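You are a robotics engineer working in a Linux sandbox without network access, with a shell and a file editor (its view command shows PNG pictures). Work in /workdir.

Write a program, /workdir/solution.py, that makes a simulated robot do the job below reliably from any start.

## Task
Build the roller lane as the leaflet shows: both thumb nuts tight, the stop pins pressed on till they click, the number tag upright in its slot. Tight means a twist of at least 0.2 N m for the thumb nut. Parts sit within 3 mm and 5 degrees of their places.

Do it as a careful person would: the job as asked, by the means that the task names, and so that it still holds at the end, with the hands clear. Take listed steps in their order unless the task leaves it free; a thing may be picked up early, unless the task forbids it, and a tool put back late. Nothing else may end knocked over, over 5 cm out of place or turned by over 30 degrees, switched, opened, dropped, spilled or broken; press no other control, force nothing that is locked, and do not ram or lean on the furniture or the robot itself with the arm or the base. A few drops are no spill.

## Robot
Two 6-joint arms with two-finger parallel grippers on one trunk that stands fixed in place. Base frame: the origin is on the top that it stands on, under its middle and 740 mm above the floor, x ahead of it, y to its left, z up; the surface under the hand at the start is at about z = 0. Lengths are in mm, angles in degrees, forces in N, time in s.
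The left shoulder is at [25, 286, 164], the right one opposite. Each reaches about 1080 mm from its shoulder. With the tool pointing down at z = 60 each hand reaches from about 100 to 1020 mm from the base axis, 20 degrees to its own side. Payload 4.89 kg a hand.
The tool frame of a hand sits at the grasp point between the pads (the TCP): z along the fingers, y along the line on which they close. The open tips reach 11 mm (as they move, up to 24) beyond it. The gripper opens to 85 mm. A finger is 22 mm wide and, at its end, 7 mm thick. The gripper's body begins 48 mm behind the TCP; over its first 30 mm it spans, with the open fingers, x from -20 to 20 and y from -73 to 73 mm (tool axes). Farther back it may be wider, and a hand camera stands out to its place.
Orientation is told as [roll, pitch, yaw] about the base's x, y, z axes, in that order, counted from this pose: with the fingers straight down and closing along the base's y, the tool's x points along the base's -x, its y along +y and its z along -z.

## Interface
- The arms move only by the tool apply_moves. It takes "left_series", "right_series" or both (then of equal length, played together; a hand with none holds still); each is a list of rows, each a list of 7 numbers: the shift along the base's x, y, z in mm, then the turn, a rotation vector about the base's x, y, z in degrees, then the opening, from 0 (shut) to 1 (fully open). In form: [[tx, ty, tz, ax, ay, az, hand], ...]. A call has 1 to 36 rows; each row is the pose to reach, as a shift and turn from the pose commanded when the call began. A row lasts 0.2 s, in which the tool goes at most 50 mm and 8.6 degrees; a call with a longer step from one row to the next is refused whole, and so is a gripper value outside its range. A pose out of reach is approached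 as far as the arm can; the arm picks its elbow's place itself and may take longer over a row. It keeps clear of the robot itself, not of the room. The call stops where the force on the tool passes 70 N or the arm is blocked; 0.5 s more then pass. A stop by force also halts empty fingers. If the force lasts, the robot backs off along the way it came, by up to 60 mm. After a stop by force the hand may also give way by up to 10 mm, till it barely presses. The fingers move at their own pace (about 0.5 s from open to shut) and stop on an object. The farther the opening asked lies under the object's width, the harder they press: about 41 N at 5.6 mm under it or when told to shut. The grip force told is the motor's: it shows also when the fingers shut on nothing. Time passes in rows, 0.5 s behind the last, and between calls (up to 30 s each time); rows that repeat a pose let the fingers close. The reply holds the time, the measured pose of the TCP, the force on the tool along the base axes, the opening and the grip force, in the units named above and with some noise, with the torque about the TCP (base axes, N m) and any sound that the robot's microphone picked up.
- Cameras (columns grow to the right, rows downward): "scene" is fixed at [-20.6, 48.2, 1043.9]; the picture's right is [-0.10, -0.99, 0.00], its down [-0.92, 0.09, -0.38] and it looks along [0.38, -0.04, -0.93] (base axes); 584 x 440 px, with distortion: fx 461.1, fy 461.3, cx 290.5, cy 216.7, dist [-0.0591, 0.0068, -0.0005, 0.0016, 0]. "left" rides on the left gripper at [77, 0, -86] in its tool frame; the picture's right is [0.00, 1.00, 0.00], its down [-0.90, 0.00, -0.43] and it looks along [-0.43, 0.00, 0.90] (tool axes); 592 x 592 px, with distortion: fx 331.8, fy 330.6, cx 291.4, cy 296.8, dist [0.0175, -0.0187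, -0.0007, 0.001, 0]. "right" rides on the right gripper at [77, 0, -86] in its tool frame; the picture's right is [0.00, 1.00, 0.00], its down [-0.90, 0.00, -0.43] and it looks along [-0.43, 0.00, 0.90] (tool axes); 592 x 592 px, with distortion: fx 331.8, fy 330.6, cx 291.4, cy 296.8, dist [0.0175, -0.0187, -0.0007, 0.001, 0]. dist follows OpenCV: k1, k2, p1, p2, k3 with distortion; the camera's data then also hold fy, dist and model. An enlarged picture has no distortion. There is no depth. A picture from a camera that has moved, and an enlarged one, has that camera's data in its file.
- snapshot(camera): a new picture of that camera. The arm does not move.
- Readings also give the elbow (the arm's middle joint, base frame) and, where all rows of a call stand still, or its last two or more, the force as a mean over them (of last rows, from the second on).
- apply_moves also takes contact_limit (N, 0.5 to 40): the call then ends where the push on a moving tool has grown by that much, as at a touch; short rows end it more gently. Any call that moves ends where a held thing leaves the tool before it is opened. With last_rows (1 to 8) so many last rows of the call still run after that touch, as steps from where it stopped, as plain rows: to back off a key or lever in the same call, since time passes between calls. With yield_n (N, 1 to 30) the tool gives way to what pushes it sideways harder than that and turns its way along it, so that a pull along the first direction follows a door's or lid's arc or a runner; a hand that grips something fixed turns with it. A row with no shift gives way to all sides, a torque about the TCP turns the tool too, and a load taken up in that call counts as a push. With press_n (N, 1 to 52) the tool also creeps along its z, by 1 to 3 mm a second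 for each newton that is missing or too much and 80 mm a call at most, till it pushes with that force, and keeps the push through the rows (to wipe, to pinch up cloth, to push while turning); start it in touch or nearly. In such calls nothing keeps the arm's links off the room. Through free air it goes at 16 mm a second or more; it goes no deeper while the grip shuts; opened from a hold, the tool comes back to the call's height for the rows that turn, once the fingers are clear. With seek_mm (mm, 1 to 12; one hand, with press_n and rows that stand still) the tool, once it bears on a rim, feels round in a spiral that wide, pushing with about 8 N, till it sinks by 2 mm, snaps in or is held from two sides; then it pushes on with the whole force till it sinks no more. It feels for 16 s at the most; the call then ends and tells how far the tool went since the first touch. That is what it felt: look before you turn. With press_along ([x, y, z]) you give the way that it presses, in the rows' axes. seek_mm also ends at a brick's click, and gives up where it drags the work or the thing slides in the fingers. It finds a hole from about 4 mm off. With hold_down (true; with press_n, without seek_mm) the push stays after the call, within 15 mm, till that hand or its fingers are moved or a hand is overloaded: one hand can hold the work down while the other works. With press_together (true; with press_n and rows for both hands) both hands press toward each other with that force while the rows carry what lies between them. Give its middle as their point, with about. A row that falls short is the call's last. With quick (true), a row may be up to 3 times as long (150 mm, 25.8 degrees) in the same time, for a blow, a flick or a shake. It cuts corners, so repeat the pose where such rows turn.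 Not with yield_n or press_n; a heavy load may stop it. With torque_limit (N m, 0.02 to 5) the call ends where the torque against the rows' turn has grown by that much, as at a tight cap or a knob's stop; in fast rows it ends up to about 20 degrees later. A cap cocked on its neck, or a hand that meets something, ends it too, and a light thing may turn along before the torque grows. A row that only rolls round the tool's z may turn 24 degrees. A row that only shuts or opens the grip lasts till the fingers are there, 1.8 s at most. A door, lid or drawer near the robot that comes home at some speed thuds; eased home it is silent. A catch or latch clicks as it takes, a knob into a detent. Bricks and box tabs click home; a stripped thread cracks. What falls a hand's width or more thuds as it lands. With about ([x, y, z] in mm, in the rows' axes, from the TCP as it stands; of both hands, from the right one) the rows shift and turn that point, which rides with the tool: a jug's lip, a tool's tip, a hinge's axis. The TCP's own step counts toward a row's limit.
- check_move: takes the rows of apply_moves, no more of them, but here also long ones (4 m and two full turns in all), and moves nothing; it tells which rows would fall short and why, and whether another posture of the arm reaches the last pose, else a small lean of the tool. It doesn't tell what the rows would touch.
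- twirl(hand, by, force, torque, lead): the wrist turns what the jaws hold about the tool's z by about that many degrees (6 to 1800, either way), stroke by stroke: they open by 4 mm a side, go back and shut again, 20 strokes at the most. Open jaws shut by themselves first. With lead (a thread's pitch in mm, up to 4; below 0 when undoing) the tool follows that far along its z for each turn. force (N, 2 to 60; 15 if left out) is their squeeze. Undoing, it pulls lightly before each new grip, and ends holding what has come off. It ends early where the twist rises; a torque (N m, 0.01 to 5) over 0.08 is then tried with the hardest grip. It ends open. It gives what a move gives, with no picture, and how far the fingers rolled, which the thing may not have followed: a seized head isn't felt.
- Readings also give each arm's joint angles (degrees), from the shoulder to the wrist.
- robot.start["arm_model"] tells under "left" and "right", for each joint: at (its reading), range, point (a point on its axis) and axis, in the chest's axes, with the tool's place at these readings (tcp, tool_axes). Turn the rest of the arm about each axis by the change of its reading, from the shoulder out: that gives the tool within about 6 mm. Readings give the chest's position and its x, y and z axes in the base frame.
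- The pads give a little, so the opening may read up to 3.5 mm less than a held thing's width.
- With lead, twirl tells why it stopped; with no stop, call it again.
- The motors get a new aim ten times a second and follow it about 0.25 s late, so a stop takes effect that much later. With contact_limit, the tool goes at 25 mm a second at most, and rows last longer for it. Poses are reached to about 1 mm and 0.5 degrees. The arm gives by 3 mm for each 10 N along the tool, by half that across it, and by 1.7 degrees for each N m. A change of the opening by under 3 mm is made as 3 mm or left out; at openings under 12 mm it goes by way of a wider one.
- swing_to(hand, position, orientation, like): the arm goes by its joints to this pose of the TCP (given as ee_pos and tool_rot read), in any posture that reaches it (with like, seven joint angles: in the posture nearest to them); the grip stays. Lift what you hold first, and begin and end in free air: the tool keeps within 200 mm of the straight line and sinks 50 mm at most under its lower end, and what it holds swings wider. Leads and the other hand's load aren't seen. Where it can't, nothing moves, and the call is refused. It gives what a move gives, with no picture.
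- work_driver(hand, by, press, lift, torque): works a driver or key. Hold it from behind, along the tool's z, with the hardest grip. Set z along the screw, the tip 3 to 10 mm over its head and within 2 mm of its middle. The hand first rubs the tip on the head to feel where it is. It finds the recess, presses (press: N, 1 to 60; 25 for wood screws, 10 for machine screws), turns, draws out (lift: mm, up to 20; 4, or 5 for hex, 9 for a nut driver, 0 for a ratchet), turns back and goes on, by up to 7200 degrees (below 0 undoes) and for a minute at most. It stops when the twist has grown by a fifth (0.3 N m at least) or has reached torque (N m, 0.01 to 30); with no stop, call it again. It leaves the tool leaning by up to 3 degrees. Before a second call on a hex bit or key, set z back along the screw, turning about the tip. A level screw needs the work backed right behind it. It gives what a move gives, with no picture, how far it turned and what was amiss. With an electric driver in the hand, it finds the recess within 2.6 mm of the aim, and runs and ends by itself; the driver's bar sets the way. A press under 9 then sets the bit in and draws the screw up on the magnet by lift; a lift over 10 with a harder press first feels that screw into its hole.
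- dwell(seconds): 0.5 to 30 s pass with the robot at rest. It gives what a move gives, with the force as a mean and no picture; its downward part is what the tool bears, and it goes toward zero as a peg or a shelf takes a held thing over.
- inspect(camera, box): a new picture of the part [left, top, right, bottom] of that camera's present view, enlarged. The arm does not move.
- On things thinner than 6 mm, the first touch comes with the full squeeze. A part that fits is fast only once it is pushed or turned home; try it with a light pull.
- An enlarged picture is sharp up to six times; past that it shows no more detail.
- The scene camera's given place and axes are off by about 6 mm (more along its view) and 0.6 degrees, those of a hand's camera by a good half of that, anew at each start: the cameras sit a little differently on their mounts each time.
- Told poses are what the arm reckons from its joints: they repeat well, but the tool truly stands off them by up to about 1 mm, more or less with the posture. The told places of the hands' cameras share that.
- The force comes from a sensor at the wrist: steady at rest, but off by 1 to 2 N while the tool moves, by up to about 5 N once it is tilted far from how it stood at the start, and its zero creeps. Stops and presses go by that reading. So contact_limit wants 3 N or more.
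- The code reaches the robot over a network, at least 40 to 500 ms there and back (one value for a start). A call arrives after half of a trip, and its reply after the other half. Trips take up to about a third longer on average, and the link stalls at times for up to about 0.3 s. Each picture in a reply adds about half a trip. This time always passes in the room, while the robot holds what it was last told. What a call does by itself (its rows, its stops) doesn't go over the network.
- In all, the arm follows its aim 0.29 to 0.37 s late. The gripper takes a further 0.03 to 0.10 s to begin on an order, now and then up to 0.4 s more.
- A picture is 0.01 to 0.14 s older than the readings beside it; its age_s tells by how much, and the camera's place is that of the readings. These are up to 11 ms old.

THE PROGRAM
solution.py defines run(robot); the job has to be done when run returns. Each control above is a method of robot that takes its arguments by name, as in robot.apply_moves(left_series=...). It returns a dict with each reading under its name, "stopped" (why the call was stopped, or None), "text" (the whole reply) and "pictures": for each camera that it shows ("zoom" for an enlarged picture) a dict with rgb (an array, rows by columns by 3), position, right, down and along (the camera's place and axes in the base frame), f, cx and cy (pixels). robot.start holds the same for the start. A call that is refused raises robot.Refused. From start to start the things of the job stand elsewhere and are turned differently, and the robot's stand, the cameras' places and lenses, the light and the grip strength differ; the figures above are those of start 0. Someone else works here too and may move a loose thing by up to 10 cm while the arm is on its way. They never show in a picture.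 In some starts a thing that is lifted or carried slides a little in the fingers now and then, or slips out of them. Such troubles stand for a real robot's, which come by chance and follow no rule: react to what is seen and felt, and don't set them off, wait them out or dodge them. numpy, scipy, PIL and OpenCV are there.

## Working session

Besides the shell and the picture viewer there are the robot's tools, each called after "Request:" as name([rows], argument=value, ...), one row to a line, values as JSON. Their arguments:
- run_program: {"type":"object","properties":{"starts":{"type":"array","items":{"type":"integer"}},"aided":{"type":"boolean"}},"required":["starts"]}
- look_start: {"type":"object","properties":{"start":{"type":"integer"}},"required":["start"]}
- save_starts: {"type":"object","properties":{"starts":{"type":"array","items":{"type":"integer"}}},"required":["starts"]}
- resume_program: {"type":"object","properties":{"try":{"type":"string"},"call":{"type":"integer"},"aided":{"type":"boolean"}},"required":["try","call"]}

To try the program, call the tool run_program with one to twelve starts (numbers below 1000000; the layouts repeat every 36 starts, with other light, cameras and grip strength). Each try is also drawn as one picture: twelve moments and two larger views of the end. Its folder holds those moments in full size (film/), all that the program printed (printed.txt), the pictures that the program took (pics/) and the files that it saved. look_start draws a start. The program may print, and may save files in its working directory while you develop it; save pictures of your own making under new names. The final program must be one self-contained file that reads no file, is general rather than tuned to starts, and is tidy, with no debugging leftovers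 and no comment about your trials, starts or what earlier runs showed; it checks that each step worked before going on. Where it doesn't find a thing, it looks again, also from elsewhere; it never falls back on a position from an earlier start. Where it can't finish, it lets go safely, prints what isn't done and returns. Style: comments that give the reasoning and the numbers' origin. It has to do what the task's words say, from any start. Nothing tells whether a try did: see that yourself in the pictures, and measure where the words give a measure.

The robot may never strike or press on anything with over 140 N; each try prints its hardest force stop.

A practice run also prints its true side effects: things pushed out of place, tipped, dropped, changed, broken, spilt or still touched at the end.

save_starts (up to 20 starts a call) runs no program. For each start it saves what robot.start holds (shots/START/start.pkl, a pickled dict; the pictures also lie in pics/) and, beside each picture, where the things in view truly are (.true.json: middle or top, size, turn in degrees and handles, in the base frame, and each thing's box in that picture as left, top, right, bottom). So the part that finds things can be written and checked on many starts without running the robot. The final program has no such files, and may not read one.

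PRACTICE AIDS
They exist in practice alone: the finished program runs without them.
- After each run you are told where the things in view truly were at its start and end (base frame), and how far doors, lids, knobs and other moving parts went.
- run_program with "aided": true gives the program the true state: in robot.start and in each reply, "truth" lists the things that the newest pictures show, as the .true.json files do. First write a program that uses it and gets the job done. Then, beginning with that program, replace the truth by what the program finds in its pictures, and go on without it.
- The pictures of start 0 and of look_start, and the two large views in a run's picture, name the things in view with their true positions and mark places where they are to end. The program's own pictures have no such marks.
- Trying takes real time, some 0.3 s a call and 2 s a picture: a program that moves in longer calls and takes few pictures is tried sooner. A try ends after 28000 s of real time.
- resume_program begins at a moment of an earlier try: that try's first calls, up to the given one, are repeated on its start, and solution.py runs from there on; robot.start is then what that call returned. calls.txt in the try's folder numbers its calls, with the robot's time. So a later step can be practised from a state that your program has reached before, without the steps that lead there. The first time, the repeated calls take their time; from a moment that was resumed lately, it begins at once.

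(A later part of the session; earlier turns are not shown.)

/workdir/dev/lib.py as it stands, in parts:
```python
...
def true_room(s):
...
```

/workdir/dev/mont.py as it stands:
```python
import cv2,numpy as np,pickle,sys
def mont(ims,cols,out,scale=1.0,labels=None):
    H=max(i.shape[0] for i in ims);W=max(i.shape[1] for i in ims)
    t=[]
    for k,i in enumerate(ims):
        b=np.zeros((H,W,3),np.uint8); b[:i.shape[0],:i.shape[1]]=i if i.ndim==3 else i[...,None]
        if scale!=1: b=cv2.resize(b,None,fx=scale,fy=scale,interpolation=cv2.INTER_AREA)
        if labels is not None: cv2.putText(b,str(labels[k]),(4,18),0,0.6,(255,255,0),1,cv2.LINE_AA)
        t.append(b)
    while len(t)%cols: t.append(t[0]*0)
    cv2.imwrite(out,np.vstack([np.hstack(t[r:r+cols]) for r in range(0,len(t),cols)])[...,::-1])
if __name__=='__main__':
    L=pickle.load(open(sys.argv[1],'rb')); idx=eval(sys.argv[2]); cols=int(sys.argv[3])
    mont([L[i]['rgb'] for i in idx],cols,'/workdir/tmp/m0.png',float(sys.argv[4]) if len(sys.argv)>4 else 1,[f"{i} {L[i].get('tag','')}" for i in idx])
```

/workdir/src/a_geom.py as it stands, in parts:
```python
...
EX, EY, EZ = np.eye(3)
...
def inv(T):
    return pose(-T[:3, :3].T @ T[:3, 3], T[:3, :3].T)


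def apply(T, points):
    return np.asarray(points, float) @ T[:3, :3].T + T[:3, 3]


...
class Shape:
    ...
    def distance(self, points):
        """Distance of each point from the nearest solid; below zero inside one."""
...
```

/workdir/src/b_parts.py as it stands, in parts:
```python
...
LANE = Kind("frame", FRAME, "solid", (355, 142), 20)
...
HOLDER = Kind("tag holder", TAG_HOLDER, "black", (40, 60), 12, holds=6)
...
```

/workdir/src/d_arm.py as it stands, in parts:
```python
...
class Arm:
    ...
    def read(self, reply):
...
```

```bash
cd /workdir; cat src/k_job.py; cat dev/tail.py dev/hooks.py dev/lib.py dev/x2.py
```

```text
# ----------------------------------------------------------------------------------------------
# The job.
# ----------------------------------------------------------------------------------------------

ATTEMPTS = 10  # moves for one part; standing up a nut that lies on its top takes two of them
TOUCH = 5.0  # N; the force reading is off by up to 2 N while the tool moves
SEATED = 3.0  # mm; a part that rests on a rim instead stands 6 mm or more proud
ON_STUD = 9.5  # mm; a nut takes the thread 7.5 mm over its seat, and the stud's tip is 12 mm over it
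THREAD = 1.0  # mm a turn (M6)
TIGHT, TIGHT_ENOUGH = 0.3, 0.24  # N m; 0.2 is asked for, and a weak grip slips at about 0.3
DOWNWARD = [0, 0, -1]


class Job(Finder):
    def __init__(self, robot):
        super().__init__(robot)
        self.planner = Planner(self.room)
        self.faults = []  # of parts that are in their places

    def choose(self, kind, place):
        """A plan for the step, with its arm ready. Changing arms costs some time, a first use more."""
        things = [t for t in self.things if t.kind is kind and not t.placed]
        while True:
            arms = {arm: 0 if arm is self.arm else 1.5 if arm.calibrated else 3 for arm in self.arms}
            plan = self.planner.plan(things, self.frame.at @ place, arms)
            self.switch_to(plan.arm)
            if plan.arm.calibrated:
                return plan
            self.calibrate()

    def reach(self, T, height):
        """Bring the hand over this tool pose; one that it can't get over isn't planned again."""
        try:
            if gap(self.arm.at, raised(T, height))[0] > 30 or not self.arm.go(raised(T, height)):
                self.travel(self.arm, raised(T, height))
        except Trouble:
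            if not self.arm.thing or self.holding():
                self.planner.barred.append((self.arm, T))
            raise

    def lower(self, T, first_touch, beyond):
        """Down till the hand touches something or is so far beyond this tool pose; returns how far
        above the pose it has stopped. It goes slowly from 10 mm before it can first touch, since
        the joints, which stick a little, take that long to fall in line."""
        arm = self.arm
        if arm.go(raised(T, first_touch + 10)):
            arm.go(raised(T, -beyond), step=2, contact_limit=TOUCH)
        return arm.at[2, 3] - T[2, 3]

    def holding(self):
        return abs(self.arm.opening - self.arm.grip.width + 0.5) < 3.3  # the pads give by up to 3.5 mm

    def pick(self, plan):
        arm, thing, grip, kind = plan.arm, plan.thing, plan.grip, plan.thing.kind
        lift = lift_for(kind, plan.start)
        arm.asked = grip.opening
        self.reach(plan.start @ grip.tool, lift)
        thing.at = plan.start
        if not self.locate(self.look(arm), thing):
            thing.lost = True
            raise Trouble("it isn't where it was")
        if np.hypot(*gap(plan.start, thing.at)) > 18:
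            raise Trouble("it has been moved")
        T = thing.at @ grip.tool
        self.reach(T, lift)
        if self.lower(T, kind.shape.extent(thing.at[2, :3]), 0) > 2:
            self.planner.barred.append((arm, T))
            arm.go(raised(arm.aim, lift))
            raise Trouble("the fingers didn't get down beside it")
        arm.set_opening(0)
        arm.thing, arm.grip, arm.held = thing, grip, inv(arm.at) @ thing.at
        arm.held[1, 3] -= apply(arm.held, thing.shape.middle)[1]  # the fingers centre it
        thing.carrier = None
        if not self.holding():
            opening, thing.lost = arm.opening, True
            self.let_go(lift)
            raise Trouble(f"the fingers shut to {opening:.0f} mm")
        arm.go(raised(T, lift), step=20)

    def let_go(self, lift):
        arm = self.arm
        arm.thing.at = arm.at @ arm.held
        arm.set_opening(arm.grip.opening)
        arm.thing = None
        arm.go(raised(arm.aim, lift), step=20)

    def hover(self, end):
        """Carry the held thing over this pose, and measure how it sits in the fingers now."""
        arm = self.arm
        self.reach(end @ inv(arm.held), lift_for(arm.thing.kind, end) + 15)
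        if not self.holding():
            raise Trouble("it slipped out of the fingers")
        view = self.look(arm)
        self.in_hand(view, arm.thing)
        return view

    def set_down(self, end):
        """Lay the held thing on the table."""
        arm, lift = self.arm, lift_for(self.arm.thing.kind, end)
        self.reach(end @ inv(arm.held), lift)
        try:
            self.hover(end)
        except Trouble:
            if not self.holding():
                raise
        T = end @ inv(arm.held)
        self.reach(T, lift)
        self.lower(T, 15, 5)
        self.let_go(lift)

    def insert(self, place):
        """Lower the held part into its place in the frame, as far as it goes without force."""
        arm, kind = self.arm, self.arm.thing.kind
        seated = {NUT: ON_STUD, PIN: PIN.entry / 2}.get(kind, SEATED)
        height = lift_for(kind, place) + 15
        # One picture gives both the part and its place, so the camera's errors mostly cancel. What
        # is left of them lies along the part's length, so further tries go a little to either side.
        for aside in (0, 0, 1, -1):
            self.locate_frame(self.hover(self.frame.at @ place))
            T = self.frame.at @ place @ shift(y=aside) @ inv(arm.held)
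            self.reach(T, height)
            proud = self.lower(T, kind.entry, 4)
            if seated < proud < kind.entry + 2:  # on a rim, or on the tip of a stud or post
                arm.send([arm.aim] * 3, press_n=8, seek_mm=3, press_along=DOWNWARD)
                proud = arm.at[2, 3] - T[2, 3]
            if proud < seated and self.holding():
                return
            arm.go(raised(arm.aim, height - proud), step=20)
        self.planner.barred.append((arm, T))
        raise Trouble(f"it stops {proud:.0f} mm above its place")

    def press_on(self):
        """Push the held pin down till it clicks; push fits take 24 N at the most."""
        arm = self.arm
        for force in (28, 40):
            arm.send([arm.aim] * 15, press_n=force, press_along=DOWNWARD)
            if "snap" in arm.heard or "click" in arm.heard:
                return
        # Without a click, only a light pull tells whether it is fast.
        if arm.go(raised(arm.aim, PIN.entry + 5), step=1, contact_limit=TOUCH):
            arm.go(raised(arm.aim, 25))
            raise Trouble("it doesn't click")

    def screw_on(self, stroke):
        """Run the held nut down, stroke by stroke, and tighten it. Returns the twist reached."""
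        arm = self.arm
        first, axis = arm.aim, pose((arm.at @ arm.held)[:3, 3])
        turned, twist, at_seat, slips = 0.0, 0.0, False, 0

        def rolled(angle):
            return raised(axis @ turn(z=-angle) @ inv(axis) @ first, -THREAD * (turned + angle) / 360)

        while turned < 11 * 360 and slips < 4:  # the stud is good for 7.5 turns
            begin, zero = arm.at, arm.torque[2]
            if at_seat:
                # The twist rises over some 20 degrees. A stop by torque would twist the nut back,
                # so it is read at rest, between small steps.
                arm.set_opening(0)
                for angle in np.arange(3, min(stroke, 60), 3):
                    arm.send([rolled(angle)] * 3)
                    twist = max(twist, arm.torque[2] - zero)
                    if twist > TIGHT:
                        break
                if twist > TIGHT_ENOUGH:
                    break
                at_seat = twist > 0.1
                slips += at_seat
            else:
                arm.send([arm.aim] + [rolled(angle) for angle in np.arange(7.5, stroke + 1, 7.5)], 0, torque_limit=0.1)
                at_seat = "torque" in arm.stopped
            if not self.holding():
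                raise Trouble("it has come off the stud")
            turned += max(wrap(yaw_of(begin) - yaw_of(arm.at)), 10) * (twist < 0.1)
            arm.follow([arm.aim] + straight(arm.aim, rolled(0)), arm.grip.opening)
        return twist, turned / 360

    def put(self, place, stroke):
        """Fit the held part, let it go, and look whether it has stayed."""
        arm, thing, kind = self.arm, self.arm.thing, self.arm.thing.kind
        arm.heard = ""
        self.insert(place)
        if kind is NUT:
            twist, turns = self.screw_on(stroke)
            if twist < 0.2:
                self.faults.append(f"a {kind.name} is only tightened to {twist:.2f} N m")
        elif kind is PIN:
            self.press_on()
        self.let_go(lift_for(kind, place) + 15)
        thing.at, thing.carrier = self.frame.at @ place, self.frame
        view = self.look(arm)
        self.locate_frame(view)
        if not self.recognise(view, thing, thing.at, 5, 3):
            thing.lost = True
            raise Trouble("it doesn't show in its place")

    def in_place(self, thing, place):
        """Whether a thing sits at this place in the frame, with a margin to the 3 mm and 5 degrees."""
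        off = inv(self.frame.at @ place) @ thing.at
        tilt = angle_between(off[:3, 1], EY) if thing.shape is ROLLER.shape else angle_between(off[:3, 2], EZ)
        spin = 0 if thing.kind.round else abs(wrap(yaw_of(off), 180))
        return norm(off[:3, 3]) < 2.5 and abs(wrap(tilt, 180)) < 4 and spin < 4

    def regroup(self):
        """After a mishap: find what isn't where it was, and empty the hand."""
        arm = self.arm
        if arm.thing and not self.holding():
            arm.thing.at, arm.thing.lost, arm.thing = arm.at @ arm.held, True, None
        for thing in self.things:
            if thing.lost:
                self.find(thing)
        if arm.thing:
            self.switch_to(arm)
            spots = self.planner.spots(arm, arm.thing, arm.grip, arm.thing.kind.rest_of(arm.at @ arm.held))
            if not spots:
                raise Trouble("there is no room to lay it down")
            self.set_down(spots[0])

    def step(self, kind, place):
        for _ in range(ATTEMPTS):
            try:
                self.regroup()
                for thing in self.things:
                    if thing.kind is kind and not thing.placed and self.in_place(thing, place):
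                        thing.placed, thing.carrier = True, self.frame
                        return
                plan = self.choose(kind, place)
                end = inv(self.frame.at) @ plan.end
                self.pick(plan)
                if plan.final:
                    self.put(end, plan.stroke)
                else:
                    self.set_down(plan.end)
            except Gone:
                raise
            except Trouble as trouble:
                print(f"{kind.name}: {trouble}")
        raise Trouble(f"the {kind.name} wouldn't go into its place")

    def withdraw(self):
        """Lay down what a hand still holds, and draw both arms back."""
        for thing in self.things:
            thing.lost = False
        for action in (self.regroup, *(lambda arm=arm: self.park(arm) for arm in self.arms)):
            try:
                action()
            except (Trouble, self.robot.Refused) as trouble:
                print(f"While withdrawing: {trouble}")


def run(robot):
    job, done = Job(robot), 0
    try:
        job.survey()
        for kind, place in STEPS:
            job.step(kind, place)
            done += 1
    except (Trouble, robot.Refused) as trouble:
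        print(f"Stopped: {trouble}")
    job.withdraw()
    undone = job.faults + [f"{kind.name} not fitted" for kind, _ in STEPS[done:]]
    print("Not done: " + "; ".join(undone) if undone else "The lane is built.")


# ---- development only ----
import pickle, time, os, traceback
_LOG=[]; _T0=time.process_time(); _TR={}
np.set_printoptions(precision=2,suppress=True,linewidth=200)
def _say(*a):
    open('notes.txt','a').write(' '.join(str(round(float(x),2)) if isinstance(x,(float,np.floating)) else str(x) for x in a)+'\n')
class _Rb:
    def __init__(s,r): s._r=r; s.start=r.start; s.n=0; s.clock=0; s.last=None
    def __getattr__(s,k):
        f=getattr(s._r,k)
        if not callable(f): return f
        if k=='Refused': return f
        def g(**kw):
            r=f(**kw); s.n+=1; s.last=r; s.clock=r.get('clock',s.clock)
            if r.get('stopped') and k=='apply_moves' and 'changed by as much' not in r['stopped']: _say('   STOP call',s.n,r['stopped'][:90],r['left_ee_pos' if 'left_series' in kw else 'right_ee_pos'])
            if 'seek_mm' in kw: _say('   SEEK call',s.n,[l for l in r['text'].split('\n') if 'felt' in l or 'seek' in l or 'sank' in l or 'touch' in l][:2])
            if r.get('heard'): _say('   HEARD call',s.n,r['heard'])
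            return r
        return g
def _note(self,*a,**k): _say('  [%d %.0fs]'%(self.robot.n,self.robot.clock),*a,*[f'{x}={np.round(v,2) if isinstance(v,(float,np.ndarray,np.floating)) else v}' for x,v in k.items()])
_look=Eyes.look
def look(self,arm,*a,**k):
    v=_look(self,arm,*a,**k); r=self.robot.last
    p=dict(r['pictures'][arm.name]); p.update(hand=arm.name,tool=arm.at,q=[x.q for x in self.arms],opening=arm.opening,truth=r.get('truth'),mount=arm.mount_error,mat=arm.mat,table0=arm.table,
        things=[(t.kind.name,t.at.copy(),t.placed) for t in self.things],lost=[k for k,t in enumerate(self.things) if t.lost],held=[k for k,t in enumerate(self.things) if t is arm.thing],n=self.robot.n,fits=[],tag=traceback.extract_stack()[-2].name)
    v.log=p; p['i']=len(_LOG); _LOG.append(p); return v
Eyes.look=look
_SH={id(k.shape):k.name for k in (LANE,ROLLER_TRAY,HOLDER,READER,ROLLER,RAIL,NUT,BAR,PIN,TAG)}
_fit=fit
def fit(views,shape,T,*a,**k):
    R,q=_fit(views,shape,T,*a,**k)
    if len(views)==1:
        v=views[0]; v.log['fits'].append((_SH.get(id(shape)),R,q,v.visible_edges(shape,R)[1]))
    return R,q
def _wrap(cls,name,show):
    f=getattr(cls,name)
    def g(self,*a,**k):
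        try: r=f(self,*a,**k)
        except Trouble as e: _note(self,name,'TROUBLE',e); raise
        try: o=show(self,r,*a,**k)
        except Exception as e: o=('show failed',repr(e))
        if o is not None: _note(self,name,*o)
        return r
    setattr(cls,name,g)
def _six(T): return np.r_[T[:3,3],rotvec(T)]
def _err(name,T,shape):
    tr=[t for t in (_LOG[-1]['truth'] or []) if t['name'].endswith(name.split()[-1])]
    c=apply(T,(shape.low+shape.high)/2)
    if not tr: return ''
    t=min(tr,key=lambda t:norm(c-t['centre'])); return 'err %s'%(c-t['centre']).round(1)
def _fits(v,n=3): return [round(f[2],2) for f in v.log['fits'][-n:]]
_wrap(Eyes,'survey',lambda s,r:([int(a.parked[0]) for a in s.arms],s.room.wall,'cpu %.0f'%(time.process_time()-_T0)))
_wrap(Eyes,'calibrate',lambda s,r:(s.arm.name,_six(s.arm.mount_error),s.arm.table,_err('frame',s.frame.at,FRAME),[round(p['fits'][-1][2],2) for p in _LOG[-5:]]))
_wrap(Eyes,'locate',lambda s,r,v,t:('#%d'%v.log['i'],r,t.kind.name,_fits(v),_err(t.kind.name,t.at,t.shape)))
_wrap(Eyes,'locate_frame',lambda s,r,v:(_fits(v,2),s.frame.at[:3,3],yaw_of(s.frame.at)))
_wrap(Eyes,'in_hand',lambda s,r,v,t:('#%d'%v.log['i'],_fits(v),_six(s.arm.grip.tool@s.arm.held),_err(t.kind.name,t.at,t.shape)))
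_wrap(Finder,'find',lambda s,r,t:(t.kind.name,t.middle,t.at[2,:3],_err(t.kind.name,t.at,t.shape)))
_wrap(Job,'choose',lambda s,r,kind,place:('=====',kind.name,r.arm.name,'cost',r.cost,'tilt',round(angle_between((r.start@r.grip.tool)[:3,2],-EZ)),r.stroke or '','' if r.final else 'TABLE %s'%r.end[:3,3]))
_wrap(Job,'lower',lambda s,r,T,*a:('proud',r,'off',(s.arm.at-T)[:2,3],'deg',gap(s.arm.at,T)[1],'touch %.0fN'%s.arm.force[2] if s.arm.stopped else ''))
_wrap(Job,'pick',lambda s,r,plan:('opening',plan.arm.opening,'grip',s.robot.last[plan.arm.name+'_gripper_force']))
_wrap(Job,'press_on',lambda s,r:(r,s.arm.heard,s.arm.force))
_wrap(Job,'screw_on',lambda s,r,*a:r)
_wrap(Job,'set_down',lambda s,r,end:(end[:3,3],))
_wrap(Job,'put',lambda s,r,place,stroke:('#%d'%_LOG[-1]['i'],[(round(f[2],2),_six(inv(s.frame.at@place)@f[1])[[0,1,2,5]].round(1)) for f in _LOG[-1]['fits'][-2:]]))
_run=run
def run(robot):
    try: _run(_Rb(robot))
    except Exception: _say(traceback.format_exc()); print(traceback.format_exc().strip().split('\n')[-1])
    finally:
        _say('cpu',time.process_time()-_T0)
        for p in _LOG: p['rgb']=cv2.imencode('.jpg',p['rgb'],[cv2.IMWRITE_JPEG_QUALITY,98,cv2.IMWRITE_JPEG_SAMPLING_FACTOR,cv2.IMWRITE_JPEG_SAMPLING_FACTOR_444])[1]
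        pickle.dump(_LOG,open('log.pkl','wb'))
import pickle,sys,time,glob,json,os
for f in sorted(glob.glob('/workdir/src/[a-y]_*.py')): exec(compile(open(f).read(),f,'exec'))
sys.path.insert(0,'/workdir/dev')
from mont import mont
class Fake:
    def __init__(s,n): s.start=pickle.load(open(f'/workdir/shots/{n}/start.pkl','rb'))
def truth_of(s):
    """all true things of a layout, merged from the saved shots and aided surveys"""
    out=[]
    def add(ts):
        for t in ts:
            if not any(o['name']==t['name'] and norm(np.array(o['centre'])-t['centre'])<6 for o in out): out.append(t)
    for f in glob.glob(f'/workdir/shots/{s%36}/pics/*.true.json'): add(json.load(open(f))['things'])
    for f in glob.glob(f'/workdir/runs/01[2-3]_start{s}/log.pkl'):
        for p in pickle.load(open(f,'rb')): add(p['truth'] or [])
    return out
def survey_views(s,run='012'):
    rb=Fake(s%36); L,R=Arm(rb,'left'),Arm(rb,'right')
    log=pickle.load(open(f'/workdir/runs/{run}_start{s}/log.pkl','rb')); V=[]
    for p in log:
        rods=POST+L.links(p['q'][0])[1]+R.links(p['q'][1])[1]
        v=View(p,blockers=[(hand_shape(p['opening']),p['tool'])]+[rod_shape(*r) for r in rods]); v.hand=p['hand']; V.append(v)
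    for h in('left','right'):
        m=mat_colour([v for v in V if v.hand==h])
        for v in V:
            if v.hand==h: v.mat=m
    return V
def paint(v):
    c=v.colours(); v.lookup('mat',np.zeros((1,1,3)))
    pal={'mat':(0,120,0),'black':(60,0,60),'white':(255,255,255),'yellow':(255,255,0),'orange':(255,140,0),'red':(255,0,0),'blue':(0,0,255)}
    im=sum(c[k][...,None]*np.array(p) for k,p in pal.items())+np.clip(1-sum(c[k] for k in pal),0,1)[...,None]*128
    return np.where(v._clear[...,None]>.5,np.clip(im,0,255),v.rgb).astype(np.uint8)
def true_room(s):
    rb=Fake(s%36); room=Room([Arm(rb,'left'),Arm(rb,'right')]); T=truth_of(s)
    K={k.name:k for k in (READER,BRAKE,ROLLER,RAIL,NUT,BAR,PIN,TAG)}
    h=np.zeros(GRID.shape[:2]); room.wall=730
    for t in T:
        c=t['centre']; n=t['name']
        if n=='lane frame': room.frame=Thing(LANE,flat(c[0],c[1],0,t['yaw'])@shift(27.5)); room.things.append(room.frame)
        elif n=='leaflet':
            l=apply(inv(flat(c[0],c[1],0,t['yaw']+90)),GRID); h=np.where((abs(l[...,1])<215)&(l[...,0]>-101),np.minimum(280,(l[...,0]+101)*2.14),0); room.wall=c[0]+125
        elif n in K:
            k=K[n]; z={BRAKE:23.5,ROLLER:23.5,TAG:6}.get(k,0)
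            room.things.append(Thing(k,flat(c[0],c[1],z,t['yaw']+(90 if k in(RAIL,TAG) else 0))))
            if k is TAG: room.things.append(Thing(HOLDER,flat(c[0],c[1],0,t['yaw']+90)))
    rs=[t for t in room.things if t.kind in(BRAKE,ROLLER)]
    if len(rs)==6: room.things.append(Thing(ROLLER_TRAY,flat(*np.mean([t.at[:2,3] for t in rs],0),0,yaw_of(rs[0].at))))
    room.set_heights(h); room.table=(GRID[...,0]>-60)&(GRID[...,0]<room.wall)&(abs(GRID[...,1])<620)
    for a in room.arms: a.parked=np.r_[-165,FOLDED,0]
    return room
KINDS={k.name:k for k in (LANE,ROLLER_TRAY,HOLDER,READER,BRAKE,ROLLER,RAIL,NUT,BAR,PIN,TAG)}
def _six(T): return np.r_[T[:3,3],rotvec(T)]
np.set_printoptions(precision=2,suppress=True,linewidth=200)
def load_log(run):
    L=pickle.load(open(f'/workdir/runs/{run}/log.pkl','rb'))
    for p in L: p['rgb']=cv2.imdecode(p['rgb'],1)
    return L
_A=[Arm(Fake(0),'left'),Arm(Fake(0),'right')]
def view_of(p,without=(),mount=None):
    rods=POST+_A[0].links(p['q'][0])[1]+_A[1].links(p['q'][1])[1]
    v=View(p,p['mount'] if mount is None else mount,p.get('table0',0.0),[(hand_shape(p['opening']),p['tool'])]+[rod_shape(*r) for r in rods],p['mat'])
    v.things=[Thing(KINDS[n],T) for n,T,_ in p['things']]
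    return v
def job_of(run,i,L=None):
    """a Job in the state of picture i of a run"""
    L=L or load_log(run); s=int(run.split('start')[1]); J=Job(Fake(s%36)); V=[]
    first=list(itertools.takewhile(lambda p:p['tag']=='overviews',L))
    for p in first:
        v=view_of(p); v.hand=p['hand']; v.things=J.things; V.append(v)
    for a in J.arms:
        a.mat=mat_colour([v for v in V if v.hand==a.name])
        for v in V:
            if v.hand==a.name: v.mat=a.mat
    J.things[:]=[Thing(KINDS[n],T) for n,T,_ in L[len(first)]['things']]
    J.room.map_out(V); J.first=V; set_state(J,L[i]); return J
def set_state(J,p):
    for t,(n,T,pl) in zip(J.things,p['things']): t.at,t.placed,t.lost=T.copy(),pl,False
    for k in p['lost']: J.things[k].lost=True
    J.frame=next(t for t in J.things if t.kind is LANE)
    for a,q in zip(J.arms,p['q']):
        a.q=q; a.at=a.aim=a.links(q)[0][0]; a.thing=None
        if a.name==p['hand']: J.arm=a; a.at=a.aim=p['tool']; a.opening=a.asked=p['opening']; a.mount_error=p['mount']; a.table=p['table0']
def jview(J,p):
    v=view_of(p); v.things=J.things; v.log=p; return v
# truth-based finder, for statistics
def _true_pose(t,kind):
    c=np.array(t['centre'],float)
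    if kind is LANE: return flat(c[0],c[1],0,t['yaw'])@shift(27.5)
    if kind in(BRAKE,ROLLER): return flat(*c,t['yaw'])
    if t['tilt']>8: return None
    return flat(c[0],c[1],t['foot_top_z'][0],t['yaw']+(90 if kind in(RAIL,TAG) else 0))
def find(self,thing):
    _note(self,'LOST',thing.kind.name,thing.middle)
    def pick_truth(views):
        known=[t.middle for t in self.things if t is not thing]
        c=[t for v in views for t in v.log['truth'] if t['name'].endswith(thing.kind.name) and min(norm(k-t['centre']) for k in known)>9]
        return min(c,key=lambda t:norm(thing.middle-t['centre'])) if c else None
    t=pick_truth(self.look_around(thing.middle*(1,1,0)+20*EZ,260,3))
    if t is None or norm(thing.middle[:2]-t['centre'][:2])>60:
        t=pick_truth(self.overviews(OVERVIEWS[0]))
        if t is None: _note(self,'NOTSEEN'); raise Gone('not seen')
        self.look_around(np.array(t['centre'])*(1,1,0)+20*EZ,260,3)
    _note(self,'FOUND',{k:v for k,v in t.items() if k not in('box','name')})
    T=_true_pose(t,thing.kind)
    if T is None:
        thing.lost=False; thing.placed=True; thing.at=shift(*t['centre']); raise Gone('not upright')
    self.shift_with_contents(thing,T); thing.lost=False
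Finder.find=find
_step=Job.step
def step(self,kind,place):
    try: _step(self,kind,place)
    except Gone:
        for t in self.things:
            if t.lost: t.lost=False; t.placed=True
        if kind in (RAIL,BAR): raise
Job.step=step
```

```bash
cd /workdir; cat dev/nt.sh dev/ov2.py dev/t19.py; for s in 10 12; do echo == $s; dev/nt.sh 024_start$s "===== number tag" 0 22 | cut -c1-200 | head -40; done
```

```text
#!/bin/sh
# nt.sh run pattern [before] [after]
grep -v "locate_frame\|STOP.*sank" runs/$1/notes.txt | sed "s/, 'stopped in row 3 (right hand): /  /; s/, 'stopped in row 3 (left hand): /  /; s/; the commanded pose.*//; s/the \(right\|left\) tool went since the first touch//" | grep -B${3:-3} -A${4:-3} "$2" | cut -c1-210
# python3 dev/ov2.py "[(run,idx),...]" cols scale crop  -> raw pictures with every fit of non-frame shapes in its own colour
import sys,pickle,cv2,numpy as np
sys.path.insert(0,'/workdir/dev')
from mont import mont
items=eval(sys.argv[1]); cols=int(sys.argv[2]); sc=float(sys.argv[3]); crop=eval(sys.argv[4]) if len(sys.argv)>4 else (0,0,592,592); which=eval(sys.argv[5]) if len(sys.argv)>5 else []
ims=[];lab=[];C={}
for run,i in items:
    if run not in C: C[run]=pickle.load(open(f'/workdir/runs/{run}/log.pkl','rb'))
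    p=C[run][i]; im=cv2.imdecode(p['rgb'],1)[crop[1]:crop[3],crop[0]:crop[2]]
    im=(np.clip(im/np.percentile(im,99.5),0,1)**0.8*255).astype(np.uint8)
    im=cv2.resize(im,None,fx=sc,fy=sc,interpolation=cv2.INTER_CUBIC if sc>1 else cv2.INTER_AREA)
    F=[f for f in p['fits'] if f[0]!='frame']
    for k,col in zip(which,[(255,0,255),(255,0,0),(0,0,255)]):
        if -len(F)<=k<len(F):
            for u in (F[k][3]-crop[:2]+.5)*sc-.5: cv2.circle(im,tuple(int(x) for x in (u*16).round()),14,col,-1,cv2.LINE_8,4)
    ims.append(im); lab.append(f"{run[-2:]}#{i}")
mont(ims,cols,'/workdir/tmp/m0.png',1,lab)
exec(open('/workdir/dev/lib.py').read())
n=0; lat={}
for f in sorted(glob.glob('/workdir/runs/%s_*/log.pkl'%sys.argv[1])):
    L=pickle.load(open(f,'rb')); run=f.split('/')[-2]
    for p0,p in zip(L,L[1:]):
        if p0['tag']=='pick' and p['held'] and p['truth']:
            name,T,_=p['things'][p['held'][0]]; k=KINDS[name]; c=apply(T,k.shape.middle); n+=1
            t=min([t for t in p['truth'] if t['name']==name],key=lambda t:norm(c-t['centre']),default=None)
            if t is None: continue
            d=T[:3,:3].T@(t['centre']-c); h=t['foot_top_z'][1]-t['foot_top_z'][0]-k.shape.extent(EZ)
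            if norm(d)>2.6 or h>(10 if 'roller' in name else 2.1): print(run,p['i'],name,d.round(1),'extra height',round(h),[round(x[2],2) for x in p['fits'][:3]])
            F=p['fits'][0]; lat.setdefault((run[-2:],p['hand'][0]),[]).append(apply(inv(p['tool']),apply(F[1],k.shape.middle))[1])
print(n); print({k:round(float(np.median(v)),1) for k,v in lat.items()})
== 10
  [463 1048s] choose ===== number tag right cost 0.28 tilt 0  
  [465 1052s] locate #83 True tag holder [0.35, 0.64] 
  [465 1052s] locate #83 True number tag [0.64, 0.93, 0.93] err [0.3 1.  0.2]
  [469 1061s] lower proud 0.2 off [-0.07  0.71] deg 0.61 
  [472 1065s] pick opening 4.1 grip 37.3
  [474 1068s] in_hand #84 [0.65, 0.8, 0.64] [-1.04 14.83 -7.17 13.7   0.26  0.45] err [10.1 -1.5 -8.3]
  [477 1074s] lower proud 1.65 off [0.27 0.7 ] deg 0.49 touch 1N
  [481 1078s] put #85 [(0.72, array([-0.3,  0.7,  0. , -0.2])), (0.48, array([-2.5, -5.5, -0. , -0.1]))]
cpu 49.97
== 12
  [373 938s] choose ===== number tag left cost 0.93 tilt 0  
  [375 941s] locate #54 True tag holder [0.19, 0.76] 
  [375 941s] locate #54 True number tag [0.76, 0.88, 0.88] err [ 1.2 -0.9  0.1]
  [379 951s] lower proud -0.0 off [ 0.28 -0.25] deg 0.37 
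  [382 955s] pick opening 3.9 grip 33.0
  [384 959s] in_hand #55 [0.23, 0.8, 0.5] [ 1.53 -1.52 -7.48 14.43 -0.25  0.12] err [-3.9 -1.9 -7.7]
  [387 965s] lower proud 12.23 off [-0.53 -0.59] deg 0.34 touch 2N
   SEEK call 388 [': [-3.2, -0.9, -12.3]'  it sank and bears again, or is held from two sides
  [392 974s] put #56 [(0.9, array([ 0.6, -0.9, -0. , -0.3])), (0.95, array([ 0.5, -2.8, -0. , -0.4]))]
  [392 974s] choose ===== number tag left cost 0.48 tilt 0  
  [394 976s] locate #57 True frame [0.7, 0.7] err [ 1.2 -0.4 -0.3]
  [394 976s] locate #57 True number tag [0.7, 0.88, 0.92] err [-1.8 -1.5 -6.3]
  [398 986s] lower proud 0.1 off [ 0.27 -0.74] deg 0.12 
  [401 990s] pick opening 3.9 grip 33.1
  [403 991s] in_hand #58 [0.47, 0.75, 0.68] [ 1.27  2.45 -7.14 13.9  -0.48  0.02] err [ -3.5  -2.  -14.4]
  [406 999s] lower proud -0.92 off [-1.29 -0.42] deg 0.13 touch 1N
  [410 1003s] put #59 [(0.87, array([ 0.1, -0.1,  0. , -1.1])), (0.87, array([ 0.1, -0.1,  0. , -1.1]))]
cpu 45.13
```

```bash
cd /workdir; python3 dev/ov2.py "[('024_start10',83),('024_start10',84),('024_start10',85),('024_start12',55),('024_start12',56),('024_start12',59)]" 3 1.7 "(146,150,446,450)" "[]"
```

```text
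(no output)
```

View /workdir/tmp/m0.png

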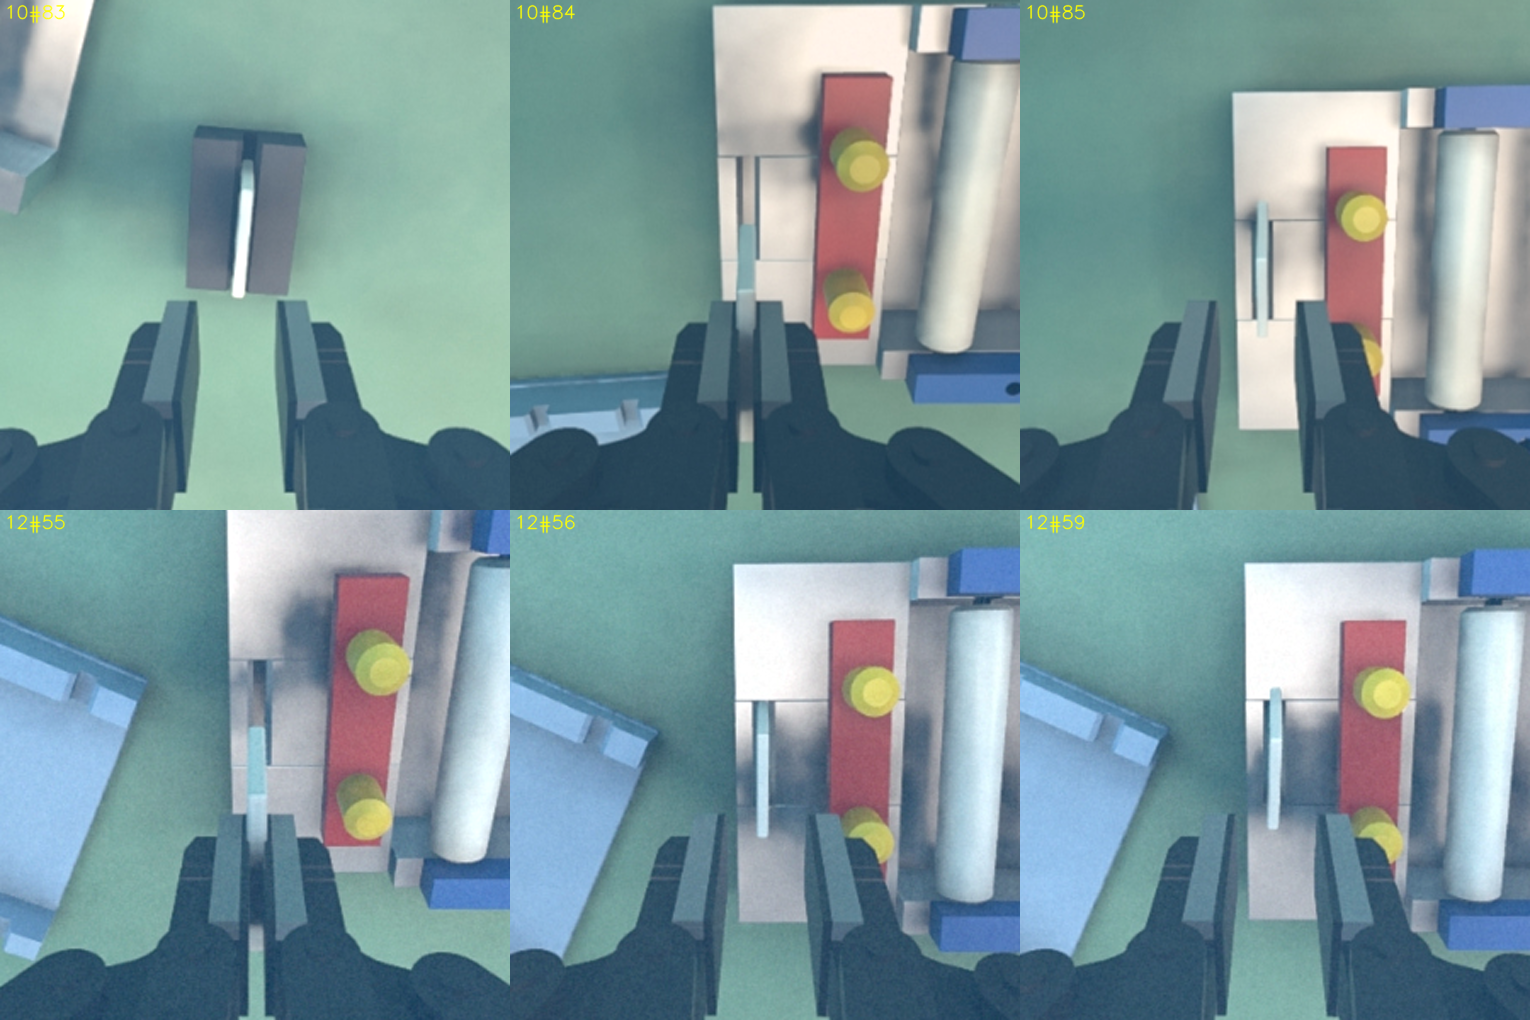

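```bash
cd /workdir; grep -H "left the tool" runs/*/notes.txt | cut -c1-200; grep -H "FOUND" runs/024*/notes.txt | cut -c1-260; grep -H "HEARD" runs/*/notes.txt | grep -v "click\|snap" | cut -c1-200 | head -20
```

```text
runs/016_start3/notes.txt:   STOP call 198 stopped in row 5 (right hand): the held thing left the tool; the commanded pose is now the measured one
runs/016_start6/notes.txt:   STOP call 188 stopped in row 5 (right hand): the held thing left the tool; the commanded pose is now the measured one
runs/016_start6/notes.txt:   STOP call 341 stopped in row 6 (right hand): the held thing left the tool; the commanded pose is now the measured one
runs/023_start2/notes.txt:   STOP call 81 stopped in row 5 (right hand): the held thing left the tool; the commanded pose is now the [227.9, -791.7, 109.0]
runs/024_start10/notes.txt:   STOP call 84 stopped in row 1 (left hand): the held thing left the tool; the commanded pose is now the  [159.4, -242.9, 54.1]
runs/024_start10/notes.txt:   STOP call 135 stopped in row 5 (left hand): the held thing left the tool; the commanded pose is now the  [328.6, -197.8, 109.0]
runs/024_start3/notes.txt:   STOP call 75 stopped in row 5 (right hand): the held thing left the tool; the commanded pose is now the [350.6, -353.7, 109.2]
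runs/024_start10/notes.txt:  [90 192s] FOUND {'centre': [158.0, -241.0, 11.0], 'size': [22.0, 138.0, 22.0], 'yaw': -180.0, 'tilt': 14, 'foot_top_z': [-2.0, 24.0]}
runs/024_start10/notes.txt:  [143 293s] FOUND {'centre': [327.0, -198.0, 24.0], 'size': [22.0, 138.0, 22.0], 'yaw': -97.0, 'tilt': 45, 'foot_top_z': [8.0, 39.0]}
runs/024_start10/notes.txt:  [254 494s] FOUND {'centre': [366.0, 128.0, 7.0], 'size': [260.0, 14.0, 14.0], 'yaw': 74.0, 'tilt': 0, 'foot_top_z': [0.0, 14.0]}
runs/024_start3/notes.txt:  [83 177s] FOUND {'centre': [350.0, -355.0, 24.0], 'size': [22.0, 138.0, 22.0], 'yaw': -96.0, 'tilt': 15, 'foot_top_z': [10.0, 37.0]}
```

```bash
cd /workdir; dev/nt.sh 024_start10 "STOP call 84" 16 10; dev/nt.sh 024_start10 "254 494s" 10 3; dev/nt.sh 016_start6 "STOP call 341" 8 4;  dev/nt.sh 016_start6 "STOP call 188" 5 2; dev/nt.sh 016_start3 "STOP call 198" 5 2
```

```text
  [52 125s] locate #15 True roller tray [0.19, 0.67] 
  [52 125s] locate #15 True brake roller [0.67, 0.53, 0.61] err [ 2.1  1.  -0.8]
  [55 132s] lower proud -0.31 off [ 0.23 -0.18] deg 0.23 
  [58 136s] pick opening 21.6 grip 40.6
  [60 139s] in_hand #16 [0.37, 0.48, 0.34] [-0.32 -1.15 -5.8  10.37  0.03 -0.06] err [ 0.5  0.3 -6.1]
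  [63 146s] lower proud 4.84 off [-0.03 -0.78] deg 0.28 touch 1N
   SEEK call 64 [': [-2.8, 0.3, -10.5]'  it sank and bears again, or is held from two sides
  [68 155s] put #17 [(0.71, array([-0.7,  0.5,  0. , -0.1])), (0.71, array([-0.7,  0.5,  0. , -0.1]))]
  [68 155s] choose ===== lane roller left cost 1.11 tilt 0  
  [70 159s] locate #18 True roller tray [0.81, 0.81] 
  [70 159s] locate #18 True lane roller [0.81, 0.72, 0.72] err [ 1.1  1.7 -0.2]
  [73 166s] lower proud -0.4 off [0.24 0.12] deg 0.33 
  [76 170s] pick opening 21.6 grip 40.4
  [78 173s] in_hand TROUBLE it doesn't show in the fingers as it should
  [78 173s] put TROUBLE it doesn't show in the fingers as it should
  [81 178s] in_hand #20 [0.82, 0.56, 0.82] [-1.17 -2.63  0.09  0.3  -0.    0.15] err [ 1.   0.9 -0.3]
   STOP call 84 stopped in row 1 (left hand): the held thing left the tool
  [84 182s] lower TROUBLE it slipped out of the fingers
  [84 182s] set_down TROUBLE it slipped out of the fingers
  [84 182s] LOST lane roller [ 160.5  -240.18   36.09]
  [90 192s] FOUND {'centre': [158.0, -241.0, 11.0], 'size': [22.0, 138.0, 22.0], 'yaw': -180.0, 'tilt': 14, 'foot_top_z': [-2.0, 24.0]}
  [90 192s] choose ===== lane roller left cost 1.05 tilt 0  
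  [93 199s] locate #24 True lane roller [0.6, 0.57] err [ 1.2 -0.2 -0.1]
  [96 206s] lower proud 0.16 off [ 0.19 -0.01] deg 0.19 
  [99 210s] pick opening 21.6 grip 40.9
  [101 213s] in_hand #25 [0.42, 0.37, 0.4] [ 0.36 -0.46 -0.24 -0.15  0.1   0.05] err [-0.3 -0.4 -0.1]
  [104 220s] lower proud 4.0 off [ 0.37 -1.3 ] deg 0.48 touch -1N
  [200 394s] lower proud 0.2 off [-0.19  0.49] deg 0.65 
  [203 398s] pick opening 14.0 grip 41.1
  [205 401s] in_hand #44 [0.9, 0.92, 0.72] [-0.86  0.45 -0.12  0.06 -0.5  -0.17] err [0.7 1.1 0.3]
  [208 408s] lower proud 0.08 off [0.31 0.37] deg 0.63 touch 1N
  [212 412s] put #45 [(0.86, array([-0.1, -0.2,  0.1,  0.5])), (0.86, array([-0.1, -0.2,  0.1,  0.5]))]
  [212 412s] choose ===== guide rail left cost 1.32 tilt 0  
  [214 414s] locate #46 True guide rail [0.27, 0.97] err [0.9 0.3 0.1]
  [217 421s] lower proud -0.13 off [-0.2  -0.26] deg 0.25 
  [222 427s] pick TROUBLE the fingers shut to 0 mm
  [222 427s] LOST guide rail [396.82  74.28   7.11]
  [254 494s] FOUND {'centre': [366.0, 128.0, 7.0], 'size': [260.0, 14.0, 14.0], 'yaw': 74.0, 'tilt': 0, 'foot_top_z': [0.0, 14.0]}
  [265 519s] calibrate right [ 1.9   2.25 -2.3   0.1   0.36 -0.02] -0.64 err [0.1 0.6 0. ] [0.81, 0.77, 0.63, 0.78, 0.71]
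  [265 519s] choose ===== guide rail right cost 1.09 tilt 0  
  [267 526s] locate #65 True guide rail [0.98, 0.98] err [-0.  -0.1  0. ]
  [316 852s] pick opening 22.0 [-0.   -0.67 -0.22 -0.1   0.1   0.32]
  [318 856s] hand0 0.98 [ 0.28  1.04 -0.05  0.02  0.01 -0.04]
  [318 856s] hand1 0.98 [ 0.29  1.41 -0.52  0.48  0.01 -0.04]
  [318 856s] in_hand #35 0.98 [ 0.28  1.04 -0.05  0.02  0.01 -0.04] err [ 1.  -1.  -0.8]
  [326 871s] put stop bar proud=0.32 stopped=True force=[-0.5  0.8  0.5]
  [329 875s] choose ===== stop pin right cost 0.01 tilt 0
  [331 878s] recognise stop pin quality=0.86 colour=0.9200000166893005
  [331 878s] locate #36 stop pin err [ 0.7 -0.3 -0.8]
   STOP call 341 stopped in row 6 (right hand): the held thing left the tool
  [341 893s] pick opening 7.6 [ 0.    0.03  0.71 -0.1  -0.2   0.1 ]
  [343 896s] hand0 0.25 [ 0.04  0.73  0.09 -0.03  0.   -0.  ]
  [343 896s] hand1 0.3 [-0.13 -5.7  -6.67  3.21 -0.01 -0.  ]
  [343 896s] in_hand #37 0.25 [ 0.04  0.73  0.09 -0.03  0.   -0.  ] err [-248.1 -167.5   95.3]
  [173 303s] put lane roller proud=-0.17 stopped=True force=[-0.6  0.3  0.5]
  [176 308s] choose ===== lane roller right cost 1.18 tilt 10
  [178 310s] recognise roller tray quality=0.72 colour=1.0
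  [178 310s] recognise lane roller quality=0.89 colour=0.9800000190734863
  [178 310s] locate #24 lane roller err [-0.3 -0.8 -1.1]
   STOP call 188 stopped in row 5 (right hand): the held thing left the tool
  [188 326s] pick opening 12.8 [ 0.    0.07 -0.79 -0.2   0.3   0.06]
  [190 328s] hand0 0.17 [ 0.12  0.3  -0.01  0.02 -0.    0.11]
  [176 297s] in_hand #25 0.9 [-0.54 -1.24  0.16  0.2  -0.   -0.09] err [ 0.1  0.6 -0.8]
  [183 308s] put lane roller proud=-0.25 stopped=True force=[-0.2  0.1  0.6]
  [186 312s] choose ===== guide rail right cost 2.99 tilt 0
  [188 316s] recognise guide rail quality=0.96 colour=0.8299999833106995
  [188 316s] locate #26 guide rail err [-0.4  0.5 -1. ]
   STOP call 198 stopped in row 5 (right hand): the held thing left the tool
  [198 329s] pick opening 5.3 [ 0.    0.52 -0.58  0.3  -0.3   0.11]
  [200 331s] hand0 0.23 [-0.03  0.27 -0.06  0.06 -0.    0.07]
```

```bash
cd /workdir; cat dev/t6.py; cat > dev/t21.py <<'E'
exec(open('/workdir/dev/lib.py').read())
for s in range(36):
    room=true_room(s)
    for t in room.things:
        if t.kind in(LANE,HOLDER): continue
        for a in room.arms:
            c=a.shoulder*(1,1,0)
            col=np.array([c+z*EZ for z in np.arange(0,45,1.5)])
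            d=t.shape.distance(apply(inv(t.at),col)).min()
            if d<125:
                l=apply(inv(t.at),c)
                print(s,t.kind.name,a.name,'dist %.0f'%d,'base in own axes',l[:2].round(), len(room.things))
E
python3 dev/t21.py
```

```text
exec(open('/workdir/dev/lib.py').read())
for s in eval(sys.argv[1]):
    room=true_room(s); P=Planner(room); out=[]; t0=time.time(); last=room.arms[0]
    for kind,goal in STEPS:
        G=room.frame.at@goal; c=[t for t in room.things if t.kind is kind and not t.placed]
        if not c: out.append(kind.name.split()[-1][:3]+'?'); continue
        for _ in range(3):
            try: p=P.plan(c,G,{a:0 if a is last else 1.5 for a in room.arms})
            except Trouble: out.append('!'+kind.name.split()[-1]); th=c[0]; break
            th=p.thing; tilt=round(angle_between(p.grip.tool[:3,2],-EZ)); last=p.arm
            out.append(p.arm.name[0].upper()+(str(tilt) if tilt else '')+('s' if p.grip.cost>tilt/10+.1 else '')+('(%.0f)'%p.cost if p.cost>7 else '')+('[%d]'%p.stroke if 0<p.stroke<135 else '')+('' if p.final else '>table'))
            if p.final: break
            th.at=p.end
        th.at=G; th.placed=True
    print(s,' '.join(out),'%.0fs'%(time.time()-t0),flush=True)
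8 tag reader left dist 103 base in own axes [120.  11.] 18
11 thumb nut left dist 120 base in own axes [  82. -104.] 18
14 lane roller right dist 122 base in own axes [  15. -190.] 18
14 lane roller right dist 124 base in own axes [ -28. -191.] 18
14 roller tray right dist 119 base in own axes [ -48. -190.] 18
17 brake roller right dist 94 base in own axes [  34. -158.] 18
17 lane roller right dist 115 base in own axes [  76. -158.] 18
17 lane roller right dist 90 base in own axes [  -8. -158.] 18
17 roller tray right dist 87 base in own axes [  97. -158.] 18
19 brake roller right dist 95 base in own axes [  -5. -164.] 18
19 lane roller right dist 121 base in own axes [  79. -164.] 18
19 lane roller right dist 101 base in own axes [  36. -165.] 18
19 lane roller right dist 106 base in own axes [ -47. -165.] 18
19 stop bar left dist 83 base in own axes [  -7. -133.] 18
19 roller tray right dist 93 base in own axes [  58. -164.] 18
26 brake roller right dist 118 base in own axes [ -10. -187.] 17
26 lane roller right dist 121 base in own axes [  32. -186.] 17
26 roller tray right dist 116 base in own axes [  53. -187.] 17
27 tag reader left dist 118 base in own axes [-51. 137.] 17
27 roller tray right dist 119 base in own axes [ 197. -166.] 17
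30 brake roller right dist 123 base in own axes [ -68. -174.] 17
30 lane roller right dist 119 base in own axes [  58. -174.] 17
30 lane roller right dist 106 base in own axes [  17. -174.] 17
30 lane roller right dist 107 base in own axes [ -26. -174.] 17
30 roller tray right dist 103 base in own axes [  -4. -174.] 17
```

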